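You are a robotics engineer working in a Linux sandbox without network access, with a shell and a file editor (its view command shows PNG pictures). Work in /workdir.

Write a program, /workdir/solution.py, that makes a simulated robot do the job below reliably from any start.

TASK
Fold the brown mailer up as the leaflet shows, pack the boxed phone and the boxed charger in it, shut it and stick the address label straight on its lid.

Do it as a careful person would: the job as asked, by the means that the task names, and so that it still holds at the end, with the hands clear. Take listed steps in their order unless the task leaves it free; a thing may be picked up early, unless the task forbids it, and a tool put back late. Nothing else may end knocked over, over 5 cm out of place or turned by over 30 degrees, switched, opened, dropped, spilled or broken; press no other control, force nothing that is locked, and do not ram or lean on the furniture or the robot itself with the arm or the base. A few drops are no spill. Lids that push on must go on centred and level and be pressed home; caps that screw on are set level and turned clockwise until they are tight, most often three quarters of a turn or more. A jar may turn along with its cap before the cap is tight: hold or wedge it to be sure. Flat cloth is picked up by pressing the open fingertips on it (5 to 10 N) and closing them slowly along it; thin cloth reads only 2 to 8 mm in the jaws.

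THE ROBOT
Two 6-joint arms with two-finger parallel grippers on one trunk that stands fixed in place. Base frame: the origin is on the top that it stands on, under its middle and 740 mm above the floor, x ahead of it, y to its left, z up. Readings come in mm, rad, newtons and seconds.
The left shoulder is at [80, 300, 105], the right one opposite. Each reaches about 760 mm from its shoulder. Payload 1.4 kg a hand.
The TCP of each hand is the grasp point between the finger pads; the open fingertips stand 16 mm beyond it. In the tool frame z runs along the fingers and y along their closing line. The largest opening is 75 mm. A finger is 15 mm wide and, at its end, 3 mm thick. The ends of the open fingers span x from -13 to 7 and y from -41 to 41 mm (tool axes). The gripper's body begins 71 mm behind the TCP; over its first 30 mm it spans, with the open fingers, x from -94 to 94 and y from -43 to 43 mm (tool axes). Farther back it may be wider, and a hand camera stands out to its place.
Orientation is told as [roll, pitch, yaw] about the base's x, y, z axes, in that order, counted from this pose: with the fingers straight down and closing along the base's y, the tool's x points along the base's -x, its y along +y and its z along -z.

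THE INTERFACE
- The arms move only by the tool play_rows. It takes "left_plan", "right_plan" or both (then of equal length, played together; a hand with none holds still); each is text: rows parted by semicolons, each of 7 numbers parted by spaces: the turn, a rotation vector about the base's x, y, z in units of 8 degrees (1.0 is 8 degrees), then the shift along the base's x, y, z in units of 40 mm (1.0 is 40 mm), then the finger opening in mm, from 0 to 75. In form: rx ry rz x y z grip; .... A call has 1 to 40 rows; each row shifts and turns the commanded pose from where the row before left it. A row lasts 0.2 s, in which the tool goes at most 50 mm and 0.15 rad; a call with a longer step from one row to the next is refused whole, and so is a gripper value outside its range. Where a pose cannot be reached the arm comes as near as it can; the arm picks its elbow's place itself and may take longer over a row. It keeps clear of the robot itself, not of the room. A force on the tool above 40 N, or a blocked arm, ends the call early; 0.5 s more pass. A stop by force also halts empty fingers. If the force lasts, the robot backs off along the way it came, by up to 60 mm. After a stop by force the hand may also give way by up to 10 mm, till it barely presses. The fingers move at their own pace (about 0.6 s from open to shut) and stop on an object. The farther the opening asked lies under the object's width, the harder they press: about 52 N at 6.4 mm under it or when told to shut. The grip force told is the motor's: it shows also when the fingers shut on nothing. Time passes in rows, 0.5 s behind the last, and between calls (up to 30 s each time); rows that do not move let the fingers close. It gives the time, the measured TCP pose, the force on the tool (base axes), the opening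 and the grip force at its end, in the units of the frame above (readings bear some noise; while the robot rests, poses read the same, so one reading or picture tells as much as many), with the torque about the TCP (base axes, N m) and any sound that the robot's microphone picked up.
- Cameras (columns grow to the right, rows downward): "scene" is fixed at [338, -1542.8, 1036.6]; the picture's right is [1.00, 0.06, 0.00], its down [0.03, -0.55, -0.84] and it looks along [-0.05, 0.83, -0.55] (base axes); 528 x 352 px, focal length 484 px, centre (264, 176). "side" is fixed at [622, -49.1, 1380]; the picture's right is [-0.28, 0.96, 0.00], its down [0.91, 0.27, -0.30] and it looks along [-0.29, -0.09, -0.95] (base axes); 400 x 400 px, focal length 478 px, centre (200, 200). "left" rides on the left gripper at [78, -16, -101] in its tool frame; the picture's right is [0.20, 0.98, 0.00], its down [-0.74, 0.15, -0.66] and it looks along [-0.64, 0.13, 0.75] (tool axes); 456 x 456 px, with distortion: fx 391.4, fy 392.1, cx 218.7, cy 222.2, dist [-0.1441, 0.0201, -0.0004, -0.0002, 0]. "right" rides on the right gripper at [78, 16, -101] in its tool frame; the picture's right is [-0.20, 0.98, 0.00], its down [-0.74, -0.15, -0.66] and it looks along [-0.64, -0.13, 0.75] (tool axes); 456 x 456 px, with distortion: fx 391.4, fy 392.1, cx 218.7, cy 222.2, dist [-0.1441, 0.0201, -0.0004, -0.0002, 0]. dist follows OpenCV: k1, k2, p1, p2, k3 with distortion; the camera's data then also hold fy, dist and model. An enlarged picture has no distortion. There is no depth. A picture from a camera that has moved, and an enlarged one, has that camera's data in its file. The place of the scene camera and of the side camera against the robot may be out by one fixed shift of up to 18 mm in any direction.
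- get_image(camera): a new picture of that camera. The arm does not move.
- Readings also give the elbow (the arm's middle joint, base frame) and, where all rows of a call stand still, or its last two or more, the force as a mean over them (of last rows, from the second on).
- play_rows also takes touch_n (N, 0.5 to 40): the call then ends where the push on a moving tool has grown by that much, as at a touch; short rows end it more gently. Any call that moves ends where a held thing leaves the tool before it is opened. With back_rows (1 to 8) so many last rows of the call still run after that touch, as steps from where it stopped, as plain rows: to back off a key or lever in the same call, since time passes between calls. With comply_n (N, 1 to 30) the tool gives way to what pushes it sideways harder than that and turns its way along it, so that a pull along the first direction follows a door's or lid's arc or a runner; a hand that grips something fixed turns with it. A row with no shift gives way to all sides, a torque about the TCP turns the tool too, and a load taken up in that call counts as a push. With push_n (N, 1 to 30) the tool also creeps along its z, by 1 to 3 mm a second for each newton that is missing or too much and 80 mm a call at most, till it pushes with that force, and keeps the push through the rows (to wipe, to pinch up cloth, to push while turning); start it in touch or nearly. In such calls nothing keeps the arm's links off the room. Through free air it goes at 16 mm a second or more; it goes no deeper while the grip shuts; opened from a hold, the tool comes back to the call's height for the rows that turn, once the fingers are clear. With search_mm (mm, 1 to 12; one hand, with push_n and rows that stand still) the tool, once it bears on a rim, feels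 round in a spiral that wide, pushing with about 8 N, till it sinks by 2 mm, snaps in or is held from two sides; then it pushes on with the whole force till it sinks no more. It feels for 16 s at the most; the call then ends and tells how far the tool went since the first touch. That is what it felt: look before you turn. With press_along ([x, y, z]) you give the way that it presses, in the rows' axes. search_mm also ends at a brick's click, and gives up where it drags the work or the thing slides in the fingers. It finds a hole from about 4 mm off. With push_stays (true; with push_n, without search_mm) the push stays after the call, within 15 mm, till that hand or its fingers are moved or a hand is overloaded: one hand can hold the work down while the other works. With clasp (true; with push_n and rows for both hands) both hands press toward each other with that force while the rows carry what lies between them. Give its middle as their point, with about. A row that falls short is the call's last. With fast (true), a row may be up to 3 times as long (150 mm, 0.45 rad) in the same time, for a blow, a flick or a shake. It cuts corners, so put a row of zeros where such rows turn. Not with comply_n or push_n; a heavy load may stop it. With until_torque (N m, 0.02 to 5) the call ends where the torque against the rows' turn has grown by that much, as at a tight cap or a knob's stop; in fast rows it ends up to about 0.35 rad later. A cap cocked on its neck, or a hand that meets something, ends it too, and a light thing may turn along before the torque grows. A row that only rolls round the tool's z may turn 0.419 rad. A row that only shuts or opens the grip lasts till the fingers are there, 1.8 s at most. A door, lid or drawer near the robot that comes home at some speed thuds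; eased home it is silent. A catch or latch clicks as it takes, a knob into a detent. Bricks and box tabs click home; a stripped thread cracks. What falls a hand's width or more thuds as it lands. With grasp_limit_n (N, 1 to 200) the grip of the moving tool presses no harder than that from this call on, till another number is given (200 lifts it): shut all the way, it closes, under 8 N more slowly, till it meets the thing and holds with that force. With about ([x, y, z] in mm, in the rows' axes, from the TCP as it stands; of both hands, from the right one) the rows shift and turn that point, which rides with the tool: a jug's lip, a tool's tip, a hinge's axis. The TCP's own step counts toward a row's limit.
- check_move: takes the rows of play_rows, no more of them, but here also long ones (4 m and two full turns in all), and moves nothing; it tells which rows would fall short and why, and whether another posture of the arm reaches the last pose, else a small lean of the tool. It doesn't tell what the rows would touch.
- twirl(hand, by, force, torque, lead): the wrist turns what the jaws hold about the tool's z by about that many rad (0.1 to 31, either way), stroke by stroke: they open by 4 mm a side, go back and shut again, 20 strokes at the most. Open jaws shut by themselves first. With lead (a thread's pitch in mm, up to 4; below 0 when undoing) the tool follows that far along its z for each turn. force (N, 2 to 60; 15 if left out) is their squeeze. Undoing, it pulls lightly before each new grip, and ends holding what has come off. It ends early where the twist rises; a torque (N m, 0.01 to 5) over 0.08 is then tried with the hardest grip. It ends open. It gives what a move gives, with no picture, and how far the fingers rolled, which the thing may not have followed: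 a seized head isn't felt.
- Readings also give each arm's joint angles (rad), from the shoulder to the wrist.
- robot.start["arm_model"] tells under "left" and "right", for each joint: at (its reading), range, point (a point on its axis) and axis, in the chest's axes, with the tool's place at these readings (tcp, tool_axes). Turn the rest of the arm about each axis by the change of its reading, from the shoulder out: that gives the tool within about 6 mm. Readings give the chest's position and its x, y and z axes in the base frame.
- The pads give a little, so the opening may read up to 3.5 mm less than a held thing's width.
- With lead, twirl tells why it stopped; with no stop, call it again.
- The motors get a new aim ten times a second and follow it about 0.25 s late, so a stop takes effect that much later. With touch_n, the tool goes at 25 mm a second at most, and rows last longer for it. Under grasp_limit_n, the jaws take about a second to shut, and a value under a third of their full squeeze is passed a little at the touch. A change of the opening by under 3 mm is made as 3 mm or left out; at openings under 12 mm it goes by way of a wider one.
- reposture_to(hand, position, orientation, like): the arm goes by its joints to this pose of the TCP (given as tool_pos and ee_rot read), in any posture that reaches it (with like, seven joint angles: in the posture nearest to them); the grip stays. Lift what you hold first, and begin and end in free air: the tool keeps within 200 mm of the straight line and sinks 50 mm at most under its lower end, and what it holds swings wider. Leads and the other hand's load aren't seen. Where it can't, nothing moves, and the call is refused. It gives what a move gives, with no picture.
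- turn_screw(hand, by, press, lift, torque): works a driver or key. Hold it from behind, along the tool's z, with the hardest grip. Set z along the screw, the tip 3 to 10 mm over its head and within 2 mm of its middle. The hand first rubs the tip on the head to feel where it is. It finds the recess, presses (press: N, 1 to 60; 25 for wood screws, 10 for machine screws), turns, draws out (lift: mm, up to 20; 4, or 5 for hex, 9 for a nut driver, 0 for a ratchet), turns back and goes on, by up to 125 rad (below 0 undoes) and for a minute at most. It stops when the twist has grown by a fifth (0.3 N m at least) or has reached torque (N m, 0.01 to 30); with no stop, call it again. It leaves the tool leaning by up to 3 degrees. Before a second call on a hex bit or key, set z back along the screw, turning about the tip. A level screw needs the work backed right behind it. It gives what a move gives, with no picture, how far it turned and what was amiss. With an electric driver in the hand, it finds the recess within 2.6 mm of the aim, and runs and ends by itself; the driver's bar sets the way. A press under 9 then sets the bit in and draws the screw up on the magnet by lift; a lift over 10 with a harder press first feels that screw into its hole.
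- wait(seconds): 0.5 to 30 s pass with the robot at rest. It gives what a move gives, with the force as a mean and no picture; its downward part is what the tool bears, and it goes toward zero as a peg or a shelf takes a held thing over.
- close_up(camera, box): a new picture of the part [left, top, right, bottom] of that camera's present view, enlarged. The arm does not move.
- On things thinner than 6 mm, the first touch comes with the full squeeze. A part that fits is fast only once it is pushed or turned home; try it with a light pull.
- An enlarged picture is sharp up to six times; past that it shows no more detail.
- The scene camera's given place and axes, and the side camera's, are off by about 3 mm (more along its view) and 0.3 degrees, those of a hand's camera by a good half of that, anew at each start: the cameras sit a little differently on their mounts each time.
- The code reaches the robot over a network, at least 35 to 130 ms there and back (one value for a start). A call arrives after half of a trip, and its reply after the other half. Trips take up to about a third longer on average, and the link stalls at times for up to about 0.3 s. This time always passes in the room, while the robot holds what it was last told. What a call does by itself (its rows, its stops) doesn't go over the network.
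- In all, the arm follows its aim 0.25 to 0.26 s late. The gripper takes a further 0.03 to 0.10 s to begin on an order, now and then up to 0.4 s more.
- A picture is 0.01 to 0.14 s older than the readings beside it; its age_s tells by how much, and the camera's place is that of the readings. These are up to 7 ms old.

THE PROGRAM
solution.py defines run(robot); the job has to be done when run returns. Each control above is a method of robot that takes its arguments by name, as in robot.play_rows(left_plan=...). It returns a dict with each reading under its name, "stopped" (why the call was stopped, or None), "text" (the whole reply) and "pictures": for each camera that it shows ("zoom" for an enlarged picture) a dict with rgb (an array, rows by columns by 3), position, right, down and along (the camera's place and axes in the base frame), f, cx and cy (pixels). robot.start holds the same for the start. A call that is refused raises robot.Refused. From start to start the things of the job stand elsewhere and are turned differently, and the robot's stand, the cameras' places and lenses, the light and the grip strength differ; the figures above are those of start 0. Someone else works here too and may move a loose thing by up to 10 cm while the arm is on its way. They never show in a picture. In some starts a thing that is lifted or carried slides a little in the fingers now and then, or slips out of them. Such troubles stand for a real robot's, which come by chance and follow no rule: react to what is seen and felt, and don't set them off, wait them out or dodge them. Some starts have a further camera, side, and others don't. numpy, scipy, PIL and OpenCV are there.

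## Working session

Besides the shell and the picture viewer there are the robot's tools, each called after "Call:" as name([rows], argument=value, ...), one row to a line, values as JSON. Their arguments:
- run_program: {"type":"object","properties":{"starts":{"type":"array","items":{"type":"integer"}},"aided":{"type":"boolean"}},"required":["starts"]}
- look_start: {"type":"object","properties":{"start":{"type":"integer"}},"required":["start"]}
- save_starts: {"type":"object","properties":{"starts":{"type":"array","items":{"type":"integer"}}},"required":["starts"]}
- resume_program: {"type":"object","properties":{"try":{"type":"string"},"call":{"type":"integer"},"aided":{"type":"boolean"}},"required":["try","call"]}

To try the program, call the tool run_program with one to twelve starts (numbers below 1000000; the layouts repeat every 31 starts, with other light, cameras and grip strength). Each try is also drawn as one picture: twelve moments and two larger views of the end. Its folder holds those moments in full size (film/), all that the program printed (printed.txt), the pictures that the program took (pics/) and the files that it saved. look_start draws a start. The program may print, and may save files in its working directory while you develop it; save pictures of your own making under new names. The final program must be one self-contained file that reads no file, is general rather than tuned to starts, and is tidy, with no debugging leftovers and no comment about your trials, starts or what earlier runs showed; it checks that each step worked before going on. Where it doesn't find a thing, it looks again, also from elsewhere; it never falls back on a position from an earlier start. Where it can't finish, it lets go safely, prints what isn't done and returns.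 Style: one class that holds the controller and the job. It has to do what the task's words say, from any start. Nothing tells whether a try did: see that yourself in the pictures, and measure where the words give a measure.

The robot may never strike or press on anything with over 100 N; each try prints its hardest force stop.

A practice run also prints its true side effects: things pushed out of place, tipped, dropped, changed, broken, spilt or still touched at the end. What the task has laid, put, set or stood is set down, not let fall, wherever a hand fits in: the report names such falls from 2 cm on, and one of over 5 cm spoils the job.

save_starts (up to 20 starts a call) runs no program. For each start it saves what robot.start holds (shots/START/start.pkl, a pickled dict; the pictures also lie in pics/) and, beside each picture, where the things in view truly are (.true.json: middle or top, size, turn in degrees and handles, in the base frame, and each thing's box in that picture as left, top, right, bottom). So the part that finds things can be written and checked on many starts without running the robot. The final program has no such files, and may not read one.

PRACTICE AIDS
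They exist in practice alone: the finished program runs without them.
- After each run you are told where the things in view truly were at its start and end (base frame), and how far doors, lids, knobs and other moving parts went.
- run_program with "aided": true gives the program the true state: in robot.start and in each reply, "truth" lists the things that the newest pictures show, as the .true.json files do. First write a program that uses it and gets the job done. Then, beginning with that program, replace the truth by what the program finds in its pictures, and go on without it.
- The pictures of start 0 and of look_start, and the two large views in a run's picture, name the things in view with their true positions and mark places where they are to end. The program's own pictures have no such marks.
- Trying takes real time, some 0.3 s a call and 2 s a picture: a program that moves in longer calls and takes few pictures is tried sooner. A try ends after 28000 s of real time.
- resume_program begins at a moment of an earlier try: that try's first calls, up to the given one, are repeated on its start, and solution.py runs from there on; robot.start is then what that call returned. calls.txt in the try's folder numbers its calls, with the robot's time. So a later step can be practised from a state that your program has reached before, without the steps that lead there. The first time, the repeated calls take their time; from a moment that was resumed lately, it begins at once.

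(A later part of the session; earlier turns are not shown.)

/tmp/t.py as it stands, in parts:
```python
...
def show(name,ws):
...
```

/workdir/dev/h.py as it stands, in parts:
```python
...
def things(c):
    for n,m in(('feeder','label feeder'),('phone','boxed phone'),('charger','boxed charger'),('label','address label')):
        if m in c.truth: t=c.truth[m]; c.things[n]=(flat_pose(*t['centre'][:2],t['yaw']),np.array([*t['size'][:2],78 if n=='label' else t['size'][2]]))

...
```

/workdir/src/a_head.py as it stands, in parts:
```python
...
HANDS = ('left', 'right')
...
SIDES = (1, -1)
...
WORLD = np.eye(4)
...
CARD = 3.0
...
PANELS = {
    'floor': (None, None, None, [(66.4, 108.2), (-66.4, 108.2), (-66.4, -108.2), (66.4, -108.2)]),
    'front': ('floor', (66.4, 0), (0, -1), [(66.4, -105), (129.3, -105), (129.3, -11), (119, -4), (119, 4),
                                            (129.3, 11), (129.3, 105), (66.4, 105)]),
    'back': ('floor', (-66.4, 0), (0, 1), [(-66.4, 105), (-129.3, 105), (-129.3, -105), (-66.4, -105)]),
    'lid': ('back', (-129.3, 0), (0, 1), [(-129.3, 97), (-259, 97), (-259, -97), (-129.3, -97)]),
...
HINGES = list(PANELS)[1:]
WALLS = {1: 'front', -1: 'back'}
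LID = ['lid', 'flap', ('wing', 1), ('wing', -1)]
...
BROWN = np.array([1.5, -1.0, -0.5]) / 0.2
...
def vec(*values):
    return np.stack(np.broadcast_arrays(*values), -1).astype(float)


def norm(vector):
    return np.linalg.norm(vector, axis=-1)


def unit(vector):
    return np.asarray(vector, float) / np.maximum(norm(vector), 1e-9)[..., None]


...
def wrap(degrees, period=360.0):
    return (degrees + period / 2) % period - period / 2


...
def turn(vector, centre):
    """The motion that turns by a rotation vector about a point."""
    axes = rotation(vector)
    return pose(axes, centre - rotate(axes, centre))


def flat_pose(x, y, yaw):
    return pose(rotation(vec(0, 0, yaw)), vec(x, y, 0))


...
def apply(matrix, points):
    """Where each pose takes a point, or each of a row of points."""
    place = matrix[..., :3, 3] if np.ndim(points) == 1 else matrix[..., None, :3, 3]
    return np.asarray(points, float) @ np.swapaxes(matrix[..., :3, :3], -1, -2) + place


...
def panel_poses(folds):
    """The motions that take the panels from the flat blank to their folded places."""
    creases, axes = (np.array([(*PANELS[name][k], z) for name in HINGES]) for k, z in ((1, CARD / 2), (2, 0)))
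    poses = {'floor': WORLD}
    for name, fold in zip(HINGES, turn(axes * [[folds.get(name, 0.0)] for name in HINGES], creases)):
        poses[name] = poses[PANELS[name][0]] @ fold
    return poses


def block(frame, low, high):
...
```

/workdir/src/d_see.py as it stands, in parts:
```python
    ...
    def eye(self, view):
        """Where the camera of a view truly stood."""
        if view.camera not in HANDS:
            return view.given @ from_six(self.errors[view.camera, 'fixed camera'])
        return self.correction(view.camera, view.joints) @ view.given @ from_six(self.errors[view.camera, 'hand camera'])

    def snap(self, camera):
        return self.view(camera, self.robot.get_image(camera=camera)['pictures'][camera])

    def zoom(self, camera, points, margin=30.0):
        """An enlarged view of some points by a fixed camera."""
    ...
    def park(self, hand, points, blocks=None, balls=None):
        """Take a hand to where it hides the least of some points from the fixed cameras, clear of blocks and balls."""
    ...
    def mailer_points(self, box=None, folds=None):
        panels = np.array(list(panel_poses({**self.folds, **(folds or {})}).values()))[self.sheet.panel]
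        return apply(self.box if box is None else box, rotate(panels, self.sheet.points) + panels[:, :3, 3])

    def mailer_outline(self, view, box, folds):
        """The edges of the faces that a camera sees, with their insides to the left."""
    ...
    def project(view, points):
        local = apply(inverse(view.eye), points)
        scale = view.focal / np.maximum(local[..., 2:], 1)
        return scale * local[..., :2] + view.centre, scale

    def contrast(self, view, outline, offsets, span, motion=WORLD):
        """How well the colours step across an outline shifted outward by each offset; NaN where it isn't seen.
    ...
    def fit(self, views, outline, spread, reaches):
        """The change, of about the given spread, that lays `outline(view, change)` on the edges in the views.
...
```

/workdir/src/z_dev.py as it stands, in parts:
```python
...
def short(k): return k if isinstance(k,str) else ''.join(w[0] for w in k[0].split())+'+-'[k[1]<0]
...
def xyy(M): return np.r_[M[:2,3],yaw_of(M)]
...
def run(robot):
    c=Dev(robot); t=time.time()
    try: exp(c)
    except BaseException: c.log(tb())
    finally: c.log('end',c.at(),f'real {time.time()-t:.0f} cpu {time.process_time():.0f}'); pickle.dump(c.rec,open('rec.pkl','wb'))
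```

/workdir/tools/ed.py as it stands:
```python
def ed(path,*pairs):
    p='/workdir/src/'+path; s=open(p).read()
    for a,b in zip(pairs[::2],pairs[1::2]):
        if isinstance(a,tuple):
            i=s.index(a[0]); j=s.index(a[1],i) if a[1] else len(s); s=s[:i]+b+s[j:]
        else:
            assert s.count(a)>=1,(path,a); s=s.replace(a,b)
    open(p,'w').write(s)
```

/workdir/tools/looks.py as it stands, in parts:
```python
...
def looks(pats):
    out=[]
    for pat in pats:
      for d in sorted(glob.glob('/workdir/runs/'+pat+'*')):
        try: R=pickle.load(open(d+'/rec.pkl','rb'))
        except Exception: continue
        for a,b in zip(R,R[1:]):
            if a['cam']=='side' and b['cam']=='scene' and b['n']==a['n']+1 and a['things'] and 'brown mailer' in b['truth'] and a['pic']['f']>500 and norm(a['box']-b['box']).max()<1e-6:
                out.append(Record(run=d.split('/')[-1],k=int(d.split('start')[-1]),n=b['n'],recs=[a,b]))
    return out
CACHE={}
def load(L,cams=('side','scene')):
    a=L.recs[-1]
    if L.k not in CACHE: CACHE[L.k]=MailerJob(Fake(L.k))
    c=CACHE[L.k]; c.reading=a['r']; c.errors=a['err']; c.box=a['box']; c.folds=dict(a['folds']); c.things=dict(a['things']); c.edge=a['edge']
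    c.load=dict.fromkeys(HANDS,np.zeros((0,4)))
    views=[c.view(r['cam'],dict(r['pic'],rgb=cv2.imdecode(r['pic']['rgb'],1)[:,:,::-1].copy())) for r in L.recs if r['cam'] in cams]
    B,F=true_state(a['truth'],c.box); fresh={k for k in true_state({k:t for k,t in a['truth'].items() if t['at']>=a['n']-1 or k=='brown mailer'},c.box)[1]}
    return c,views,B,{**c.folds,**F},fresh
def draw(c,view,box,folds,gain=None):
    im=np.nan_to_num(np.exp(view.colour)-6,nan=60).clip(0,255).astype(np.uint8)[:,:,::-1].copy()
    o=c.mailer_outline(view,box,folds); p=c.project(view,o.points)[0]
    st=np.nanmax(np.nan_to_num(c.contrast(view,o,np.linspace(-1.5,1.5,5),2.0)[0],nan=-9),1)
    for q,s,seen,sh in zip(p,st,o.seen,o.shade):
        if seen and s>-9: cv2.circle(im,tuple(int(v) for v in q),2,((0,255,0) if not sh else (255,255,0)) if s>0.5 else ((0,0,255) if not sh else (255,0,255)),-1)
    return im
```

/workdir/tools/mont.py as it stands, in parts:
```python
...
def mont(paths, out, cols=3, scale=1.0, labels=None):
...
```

View /workdir/view/a.png

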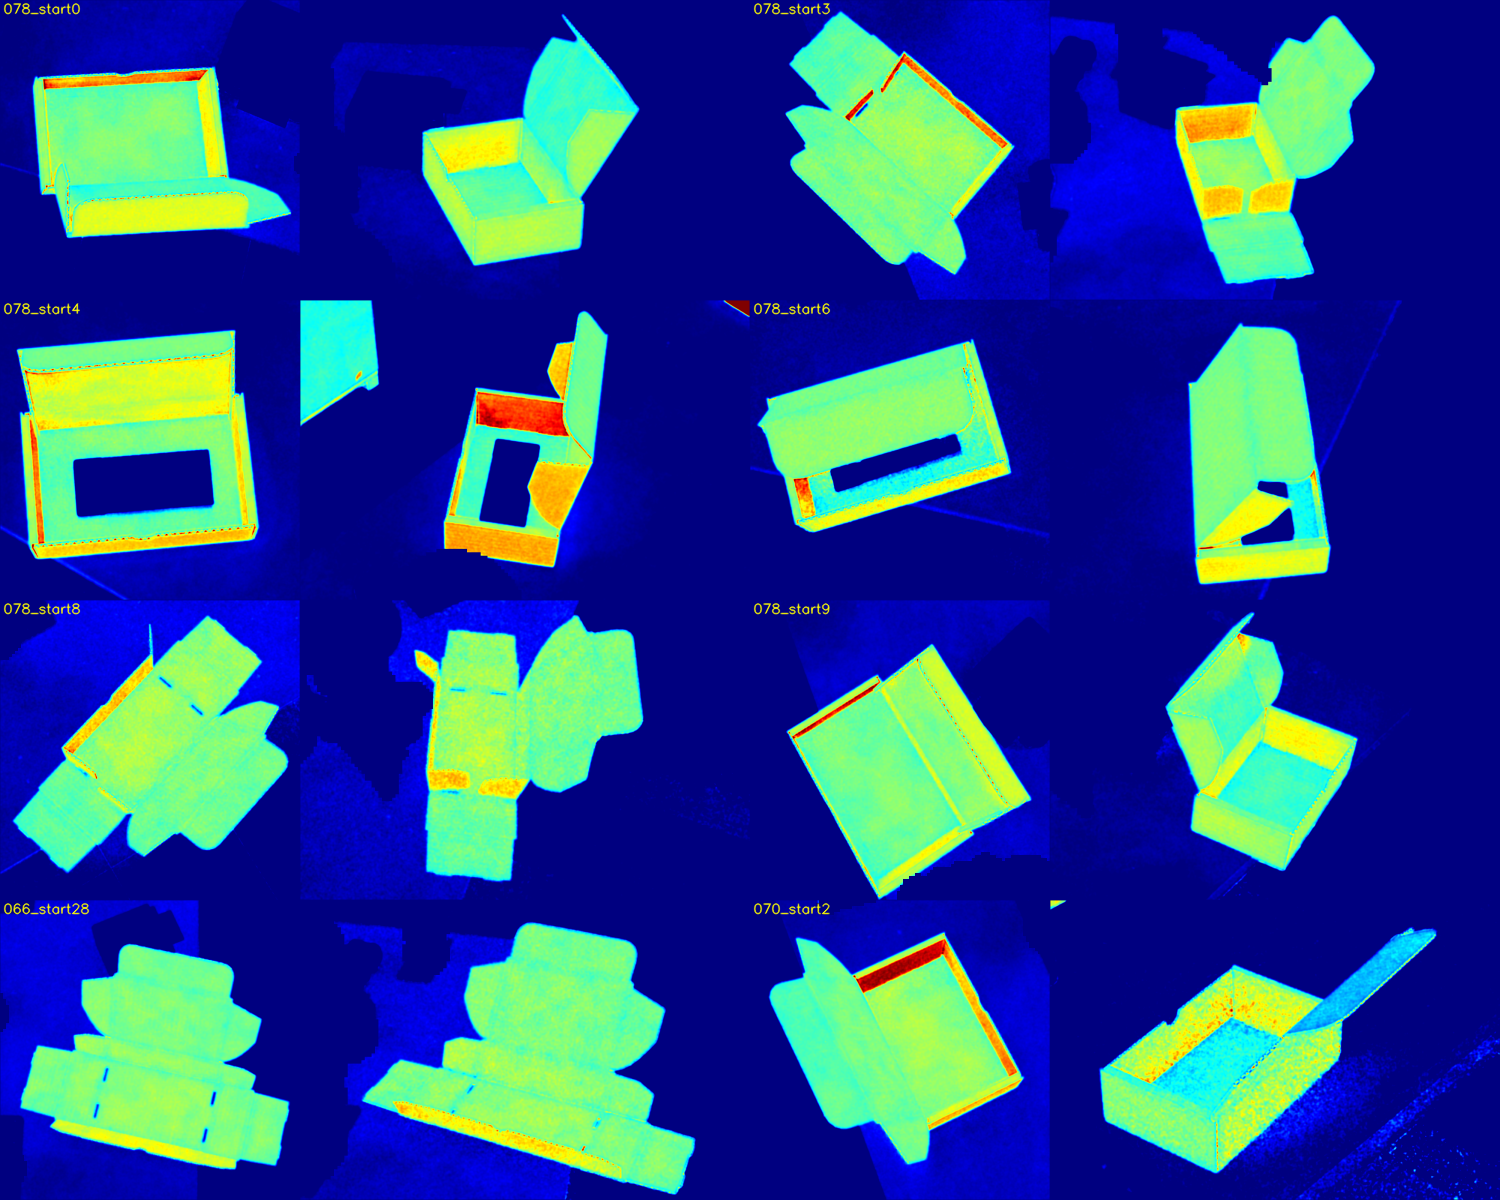

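```bash
cd /workdir; cp -r src old/src_ctx8; python3 - <<'E'
exec(open('tools/ed.py').read())
ed('a_head.py','''    creases, axes = (np.array([(*PANELS[name][k], z) for name in HINGES]) for k, z in ((1, CARD / 2), (2, 0)))
    poses = {'floor': WORLD}
    for name, fold in zip(HINGES, turn(axes * [[folds.get(name, 0.0)] for name in HINGES], creases)):
        poses[name] = poses[PANELS[name][0]] @ fold
    return poses
''','''    creases, axes = (np.array([(*PANELS[name][k], z) for name in HINGES]) for k, z in ((1, CARD / 2), (2, 0)))
    turns = np.moveaxis(turn(axes * vec(*[folds.get(name, 0.0) for name in HINGES])[..., None], creases), -3, 0)
    poses = {'floor': np.broadcast_to(WORLD, turns[0].shape)}
    for name, fold in zip(HINGES, turns):
        poses[name] = poses[PANELS[name][0]] @ fold
    return poses
''',"WALLS = {1: 'front', -1: 'back'}","""RANGES = {'front': (0, 140), 'back': (0, 120), 'lid': (-60, 93), 'flap': (-60, 125), 'front ear': (-80, 140),
          'back ear': (-80, 140), 'wing': (-15, 140), 'outer': (0, 90), 'rim': (0, 99), 'inner': (0, 110)}
WALLS = {1: 'front', -1: 'back'}""")
open('src/e_look.py','w').write('''
    # ---------------------------------------------------------------- keeping track of the mailer

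    def silhouettes(self, view, boxes, folds):
        """The pixels that the mailer covers in a view at a quarter of its size, for each of a row of states."""
        panels = [np.int32(4 * self.project(view, apply(boxes @ panel, vec(*np.transpose(PANELS[name][3]), CARD / 2)))[0] - 6)
                  for name, panel in panel_poses(folds).items()]
        for corners in zip(*panels):
            mask = np.zeros(view.colour[::4, ::4].shape[:2], np.uint8)
            for panel in corners:
                cv2.fillPoly(mask, [panel], 1, shift=4)
            yield mask

    def overlap(self, views, boxes, folds):
        """For each of a row of states, the mm² of card that the mailer covers in the views, less those of other things."""
        total = 0
        for view in views:
            if not hasattr(view, 'card'):
                tone = cv2.resize(view.colour @ BROWN, view.colour[::4, ::4].shape[1::-1], interpolation=cv2.INTER_AREA)
                tone -= self.tones[view.camera]
                view.card = np.float32(np.nan_to_num(np.clip(np.minimum(5 * tone + 3, 4 - 2 * tone), -1, 1)))
                view.card *= 16 / self.project(view, self.box[:3, 3])[1].prod()
            total += np.array([cv2.mean(view.card, mask)[0] * cv2.countNonZero(mask)
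                               for mask in self.silhouettes(view, boxes, folds)])
        return total

    def edge_score(self, views, box, folds):
        """The length of the mailer's edges that the views show, less that of the edges that they fail to show."""
        total = 0
        for view in views:
            outline = self.mailer_outline(view, box, folds)
            strength = self.contrast(view, outline, (-1.5, 0, 1.5), 2.0)[0].max(1)
            length = 5 * norm(np.cross(unit(outline.points - view.eye[:3, 3]), outline.ways))
            total += np.nansum((np.clip(strength, 0, 1) - 0.45) * length)
        return total

    def settle(self, views, folds, free):
        """From the present pose and some folds, change one thing after another till the silhouettes match best."""
        sizes = np.outer(SIDES, np.cumsum(np.arange(0, 17) ** 1.1 * 0.8)).ravel()[1:]
        limits = {name: RANGES[name[0] if name[0] in RANGES else name] for name in free}
        moves = [{name: 1} for name in free] + [{name: -1, PANELS[name][0]: 1} for name in free
                                                if PANELS[name][0] in free and 'ear' not in name[0] and name[0] != 'wing']
        box, first, best = self.box, folds, -np.inf
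        for _ in range(8):
            before = best
            for move in [(1, 0, 0), (0, 1, 0), (0, 0, 0.4), *moves]:
                turned = move if move in moves else {}
                boxes = box @ flat_pose(*np.outer((0, 0, 0) if turned else move, sizes))
                tried = {**folds, **{name: np.clip(folds[name] + sense * sizes, *limits[name]) for name, sense in turned.items()}}
                scores = self.overlap(views, boxes, tried) - sum(25 * np.sqrt(abs(tried[name] - first[name])) for name in free)
                k = scores.argmax()
                box, best = boxes[k], scores[k]
                folds = {**folds, **{name: tried[name][k] for name in turned}}
            if best < before + 30:
                break
        return best, box, folds

    def track(self, views, touched=()):
        """Find the mailer's pose and folds in some views. Panels that were touched may stand anywhere."""
        free = [name for name in HINGES if name not in self.fast]
        starts = [self.folds] + [self.last_seen] * (self.last_seen != self.folds)
        _, self.box, self.folds = max((self.settle(views, folds, free) for folds in starts), key=lambda found: found[0])
        for name in [None] + [name for name in free if name in touched]:
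            if name:
                angles = np.r_[self.folds[name], np.arange(*RANGES[name[0] if name[0] in RANGES else name], 3)]
                areas = self.overlap(views, self.box[None].repeat(len(angles), 0), {**self.folds, name: angles})
                close = areas > areas.max() - 250
                scores = [self.edge_score(views, self.box, {**self.folds, name: angle}) for angle in angles[close]]
                self.folds[name] = angles[close][np.argmax(scores + areas[close] / 10 - abs(angles[close] - angles[0]) / 10)]

        def changed(change):
            return self.box @ flat_pose(*change[:3]), {**self.folds, **{
                name: self.folds[name] + turned for name, turned in zip(free, change[3:])}}

        self.box, self.folds = changed(self.fit(views, lambda view, change: self.mailer_outline(view, *changed(change)),
                                                (4, 4, 2, *[3] * len(free)), (4, 2.5))[0])
        self.last_seen = dict(self.folds)

    def look(self):
        points = self.mailer_points()[::6]
        for hand in HANDS:
            self.park(hand, points)
        views = [self.zoom(camera, points) for camera in self.fixed_cameras]

    def look_at(self, name, hand):
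        views = [self.snap(hand)]
''')
E
cat >> tools/looks.py <<'E'
def tones(L):
    # card tone per camera from the first looks of that start
    key=('tone',L.k,L.run[:3]>='078')
    if key not in CACHE:
        L0=looks(['078_start%d'%L.k] if key[2] and glob.glob('/workdir/runs/078_start%d'%L.k) else ['06[56]_start%d'%L.k])
        L0=[l for l in L0 if l.k==L.k][0]; c,views,B,F,_=load(L0); T={}
        for v in views: T[v.camera]=np.nanmedian((v.colour[::4,::4]@BROWN)[next(c.silhouettes(v,B[None],F))>0])
        CACHE[key]=T
    return CACHE[key]
def prep(L,prev,cams=('side','scene')):
    T=tones(L); c,views,B,F,fresh=load(L,cams); c.tones=T
    c.last_seen=dict(prev) if prev else dict(c.folds)
    c.fast=set()
    for s in SIDES:
        if c.last_seen['inner',s]>90 and 77<c.last_seen['rim',s]<84 or F['inner',s]>90 and 77<F['rim',s]<84: c.fast|={'front','back',*[(p,s) for p in('outer','rim','inner','front ear','back ear')]}
    for n in c.fast: c.folds[n]=c.last_seen[n]={'rim':81,'inner':99}.get(n[0],90)
    touched=[n for n in HINGES if abs(c.folds[n]-c.last_seen[n])>3]
    return c,views,B,F,fresh,touched
def report(c,B,F,fresh):
    d=xyy(c.box)-xyy(B); d[2]=wrap(d[2])
    return d,{n:c.folds[n]-F[n] for n in HINGES}
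E
cat > tools/vt.py <<'E'
# vt.py pattern... : run track on recorded looks
exec(open('/workdir/tools/looks.py').read())
cams=('scene',) if 'S' in sys.argv else ('side','scene')
prev={}; D=[]; E=[]; T=[]
for L in looks([a for a in sys.argv[1:] if a!='S']):
    c,views,B,F,fresh,touched=prep(L,prev.get(L.run),cams); prior=dict(c.folds); d0=xyy(c.box)-xyy(B); t=time.time(); c.track(views,touched); T.append(time.time()-t)
    d,e=report(c,B,F,fresh); prev[L.run]=F; D.append(d); E.append([e[n] for n in HINGES])
    bad=[n for n in HINGES if abs(e[n])>(4.5 if n in('front','back','lid') else 8)]
    if bad or norm(d[:2])>4 or abs(d[2])>1.5: print(L.run,L.n,d.round(1),*[f"{short(n)}{'*'*(n in touched)}{'?'*(n not in fresh)} {prior[n]:.0f}>{c.folds[n]:.0f}/{F[n]:.0f}" for n in bad],'TILT'*bool(L.recs[1]['truth']['brown mailer']['tilt']),flush=True)
D=np.array(D);E=np.array(E); print(len(D),'pose rms',np.sqrt((D**2).mean(0)).round(1),'med',np.median(abs(D),0),'t',np.round(np.mean(T),1)); print({short(n):round(v,1) for n,v in zip(HINGES,np.percentile(abs(E),90,axis=0))})
E
export OMP_NUM_THREADS=1; python3 tools/vt.py 078_start7 & python3 tools/vt.py 078_start3 > /tmp/o2; wait; cat /tmp/o2
```

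```text
078_start7 149 [ 0.1  0.1 -0.1] lid -23>-18/-23 
078_start7 275 [ 0.3  1.  -0.2] be+*? 90>-2/89 
078_start7 392 [-0.6 -0.1  0.2] flap? 64>55/64 
078_start7 474 [-0.4  1.5  0.1] lid* 90>81/91 
078_start7 498 [-1.7  3.1 -0.4] lid 91>80/91 
078_start7 503 [-0.9  1.4  0.2] lid? 91>83/91 
078_start7 510 [-0.8  1.4  0.2] lid? 91>82/91 
28 pose rms [0.8 1.3 0.4] med [0.6 1.1 0.3] t 0.7
{'front': np.float64(1.9), 'back': np.float64(1.9), 'lid': np.float64(8.5), 'flap': np.float64(4.8), 'fe+': np.float64(2.8), 'be+': np.float64(3.5), 'w+': np.float64(1.7), 'o+': np.float64(2.6), 'r+': np.float64(2.2), 'i+': np.float64(1.7), 'fe-': np.float64(1.4), 'be-': np.float64(1.1), 'w-': np.float64(3.3), 'o-': np.float64(1.9), 'r-': np.float64(1.8), 'i-': np.float64(0.9)}
078_start3 124 [1.  2.  0.2] front 56>48/55 
078_start3 145 [0.4 0.8 0. ] front 55>50/55 
27 pose rms [0.9 1.  0.3] med [0.8 0.6 0.3] t 0.8
{'front': np.float64(2.6), 'back': np.float64(1.9), 'lid': np.float64(3.4), 'flap': np.float64(2.9), 'fe+': np.float64(2.0), 'be+': np.float64(2.5), 'w+': np.float64(2.7), 'o+': np.float64(1.3), 'r+': np.float64(1.5), 'i+': np.float64(1.6), 'fe-': np.float64(1.4), 'be-': np.float64(0.8), 'w-': np.float64(3.4), 'o-': np.float64(0.8), 'r-': np.float64(1.6), 'i-': np.float64(0.9)}
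```

```bash
cd /workdir; sed -i 's/print({short(n):round(v,1) for n,v in zip(HINGES,np.percentile(abs(E),90,axis=0))})/print(*[f"{short(n)}:{v:.1f}" for n,v in zip(HINGES,np.percentile(abs(E),90,axis=0))])/' tools/vt.py; export OMP_NUM_THREADS=1; python3 tools/vt.py 078_start0 078_start1 078_start4 078_start6 078_start8 > /tmp/o1 & python3 tools/vt.py 078_start9 065 066 067 069 070 > /tmp/o2; wait; cat /tmp/o1 /tmp/o2 | cut -c1-190
```

```text
078_start0 328 [-2.   2.4 -0.6] r-*? 81>19/54 i-*? 99>97/62 
078_start0 535 [ 0.7  2.2 -0.7] w-? 98>88/97 
078_start1 124 [0.6 0.3 0.1] flap 2>-9/-19 
078_start1 153 [0.1 1.2 0.2] be- -41>-41/-33 
078_start4 74 [0.5 0.2 0.3] w+ 0>11/0 
078_start4 100 [ 0.9 -0.2 -0.3] o-? 0>8/0 
078_start4 357 [ 1.8 -0.1 -0.1] flap* 70>29/72 
078_start4 378 [-0.8 -0.6  0.6] flap 72>73/48 
078_start6 239 [ 1.6 -0.2  0. ] lid -27>-32/-27 
078_start6 253 [0.9 0.3 0.5] lid -27>-31/-27 
078_start6 346 [ 4.6 -0.2  0.4] 
078_start6 480 [ 2.  -0.   0.1] lid* 90>85/91 flap*? 90>105/88 
078_start6 510 [ 1.3 -0.5  0.2] lid 91>85/91 
078_start6 519 [ 1.3 -0.5  0.2] lid? 91>85/91 
078_start8 59 [-0.4  1.1  0.1] w-? 0>11/0 
078_start8 125 [-0.1  2.6  0.2] flap 2>-12/-36 w- 0>9/0 
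078_start8 363 [-1.5  2.4  0.2] fe-? 102>102/90 r-*? 81>85/70 i-*? 99>78/109 
078_start8 373 [-0.7  2.2  0.3] i-? 109>109/64 
078_start8 406 [ 1.1  2.4 -0.1] r- 53>35/53 
078_start8 456 [0.3 2.2 0.2] w+ 97>20/97 
134 pose rms [1.1 1.6 0.3] med [0.7 1.2 0.3] t 0.9
front:2.3 back:2.0 lid:3.6 flap:4.1 fe+:1.5 be+:2.3 w+:2.8 o+:1.0 r+:2.0 i+:2.0 fe-:1.6 be-:1.5 w-:3.7 o-:1.2 r-:2.1 i-:1.6
078_start9 140 [ 0.2  1.2 -0.5] flap 2>-12/-36 w+ 0>9/0 w- 0>18/0 
078_start9 305 [-1.1  1.9 -0. ] be+*? 90>-1/87 
078_start9 342 [-1.7  2.1  0.1] o+ 1>74/50 r+ 0>6/51 i+ 0>1/65 
078_start9 442 [-0.7  1.3 -0.2] flap 63>55/63 
065_start0 106 [-0.3  0.2  0. ] back* 90>61/38 lid* -22>15/57 flap 0>45/1 
065_start1 65 [ 8.5 29.   4.9] front? 0>31/0 fe+ 0>120/0 be+ 0>-18/0 w+ 0>-12/0 i+ 0>108/0 
065_start1 76 [0.6 9.6 0.7] front? 0>7/0 fe+ 0>-14/0 be+ 0>-15/0 w+ 0>-8/0 be-? 0>-12/0 
065_start2 116 [ 1.9  1.3 -0.2] back* 90>75/39 lid* -22>-12/61 flap 0>86/0 be+* -38>-40/0 w+ 0>16/0 
065_start2 127 [ 1.3  4.  -0. ] front 60>52/60 
065_start2 150 [0.1 0.5 0.3] lid* -22>-15/-10 
065_start5 52 [0.6 0.9 0. ] flap 0>-9/0 
065_start5 80 [ 1.1  1.1 -0.3] flap 0>-9/0 
066_start1 124 [ 2.1  2.  -0.3] front 61>56/61 i+? 0>11/0 
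066_start2 103 [-0.2 -2.6  0.2] back* 90>64/25 lid* -22>3/58 be+* -38>-15/0 w- 0>-16/0 
066_start2 156 [3.1 3.9 0. ] front 58>51/58 lid* -22>-25/-31 be-* -38>-6/-39 w- 0>8/-1 
066_start2 295 [0.1 1.  0.2] r-*? 81>3/40 i-*? 99>106/71 
066_start28 128 [ 1.4  2.2 -0. ] lid*? -22>11/17 
066_start28 162 [ 4.9 10.8  0.3] front 60>44/60 back*? 90>83/75 lid* -22>-24/-16 be+*? -38>2/-11 
066_start28 172 [ 1.8  1.4 -0.1] be+? -11>-0/-11 
066_start28 195 [1.9 0.6 0.4] back* 92>79/85 lid -16>-28/-42 flap -1>-22/-1 
066_start28 345 [0.5 0.9 0.6] r+*? 81>7/38 i+*? 99>99/72 
066_start28 366 [-0.2  1.5  0.4] r+? 38>35/48 i+? 72>43/25 
066_start28 388 [-0.3  0.9 -0.3] r+? 48>51/63 i+? 25>25/15 
066_start3 116 [0.2 1.2 0.5] back* 90>48/42 lid* -22>0/10 
066_start3 145 [-0.2 -0.3 -0.2] back* 90>54/78 lid* -22>7/-26 flap -0>-9/-1 w+ 1>11/1 be-* -38>1/-11 w- 0>19/0 
066_start3 174 [-0.   0.8  0.4] be+*? -35>-20/-11 
066_start3 265 [-0.   0.2 -0.2] fe- -39>27/-39 
066_start3 280 [-0.2  1.7 -0.2] fe- -39>54/-38 
066_start3 299 [-0.1  0.9 -0.3] fe+? 92>94/74 fe- -38>60/-38 
066_start3 374 [-0.4  1.8 -0.5] fe+? 74>74/90 r+*? 81>6/30 i+* 99>95/72 fe-? -38>79/-38 
066_start3 442 [0.4 1.2 0. ] fe-? -38>61/-38 
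066_start3 468 [-0.5  1.2  0.2] fe-? -38>53/-38 
067_start2 115 [0.5 1.  0.5] back* 92>77/70 lid* -28>-24/-9 flap 2>-11/-32 
067_start2 180 [0.7 1.6 0.2] be- -39>-39/-31 
067_start2 289 [-0.6  1.3 -0.1] r+* 81>71/34 i+* 99>37/72 
069_start2 126 [ 0.6  1.8 -0.1] flap 2>-11/-31 w+ 0>9/0 w-? 0>10/0 
069_start2 206 [ 0.6  0.8 -0. ] be+* 90>1/88 
069_start2 276 [-0.7  2.1 -0.6] r+* 81>79/38 i+* 99>35/71 
142 pose rms [1.2 3.  0.5] med [0.6 1.2 0.2] t 1.3
front:2.6 back:2.5 lid:4.1 flap:4.9 fe+:3.3 be+:5.6 w+:3.2 o+:1.7 r+:2.4 i+:2.9 fe-:1.8 be-:3.5 w-:3.7 o-:1.1 r-:1.8 i-:1.8
```

```bash
cd /workdir; cat > tools/vs.py <<'E'
# vs.py run:n ... : show the tracked state on recorded looks
exec(open('/workdir/tools/looks.py').read())
ims=[];T=[]
for a in sys.argv[1:]:
    run,n=a.split(':'); prev=None
    for L in looks([run]):
        if L.run!=run: continue
        if L.n==int(n): break
        prev=load(L,())[3]
    c,views,B,F,fresh,touched=prep(L,prev); c.track(views,touched)
    print(a,'area est',c.overlap(views,c.box[None],{k:np.array([v]) for k,v in c.folds.items()}).round(),'true',c.overlap(views,B[None],F).round(),'edge',round(c.edge_score(views,c.box,c.folds)),round(c.edge_score(views,B,F)))
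    row=[draw(c,v,c.box,c.folds) for v in views]; ims.append(np.hstack([cv2.resize(im,None,fx=400/im.shape[0],fy=400/im.shape[0],interpolation=cv2.INTER_AREA) for im in row])); T.append(a)
mont(ims,'/workdir/view/a.png',2,1.0,T)
E
OMP_NUM_THREADS=1 python3 tools/vs.py 078_start8:456 066_start3:280 078_start7:498 078_start4:357 078_start9:305 078_start9:140
```

```text
078_start8:456 area est [86168.] true [84214.] edge 1695 1557
066_start3:280 area est [157019.] true [156029.] edge 1284 1348
078_start7:498 area est [17564.] true [16930.] edge 649 668
078_start4:357 area est [113735.] true [111048.] edge 1348 1601
078_start9:305 area est [152523.] true [151770.] edge 1485 1358
078_start9:140 area est [199809.] true [201198.] edge 1071 1112
```

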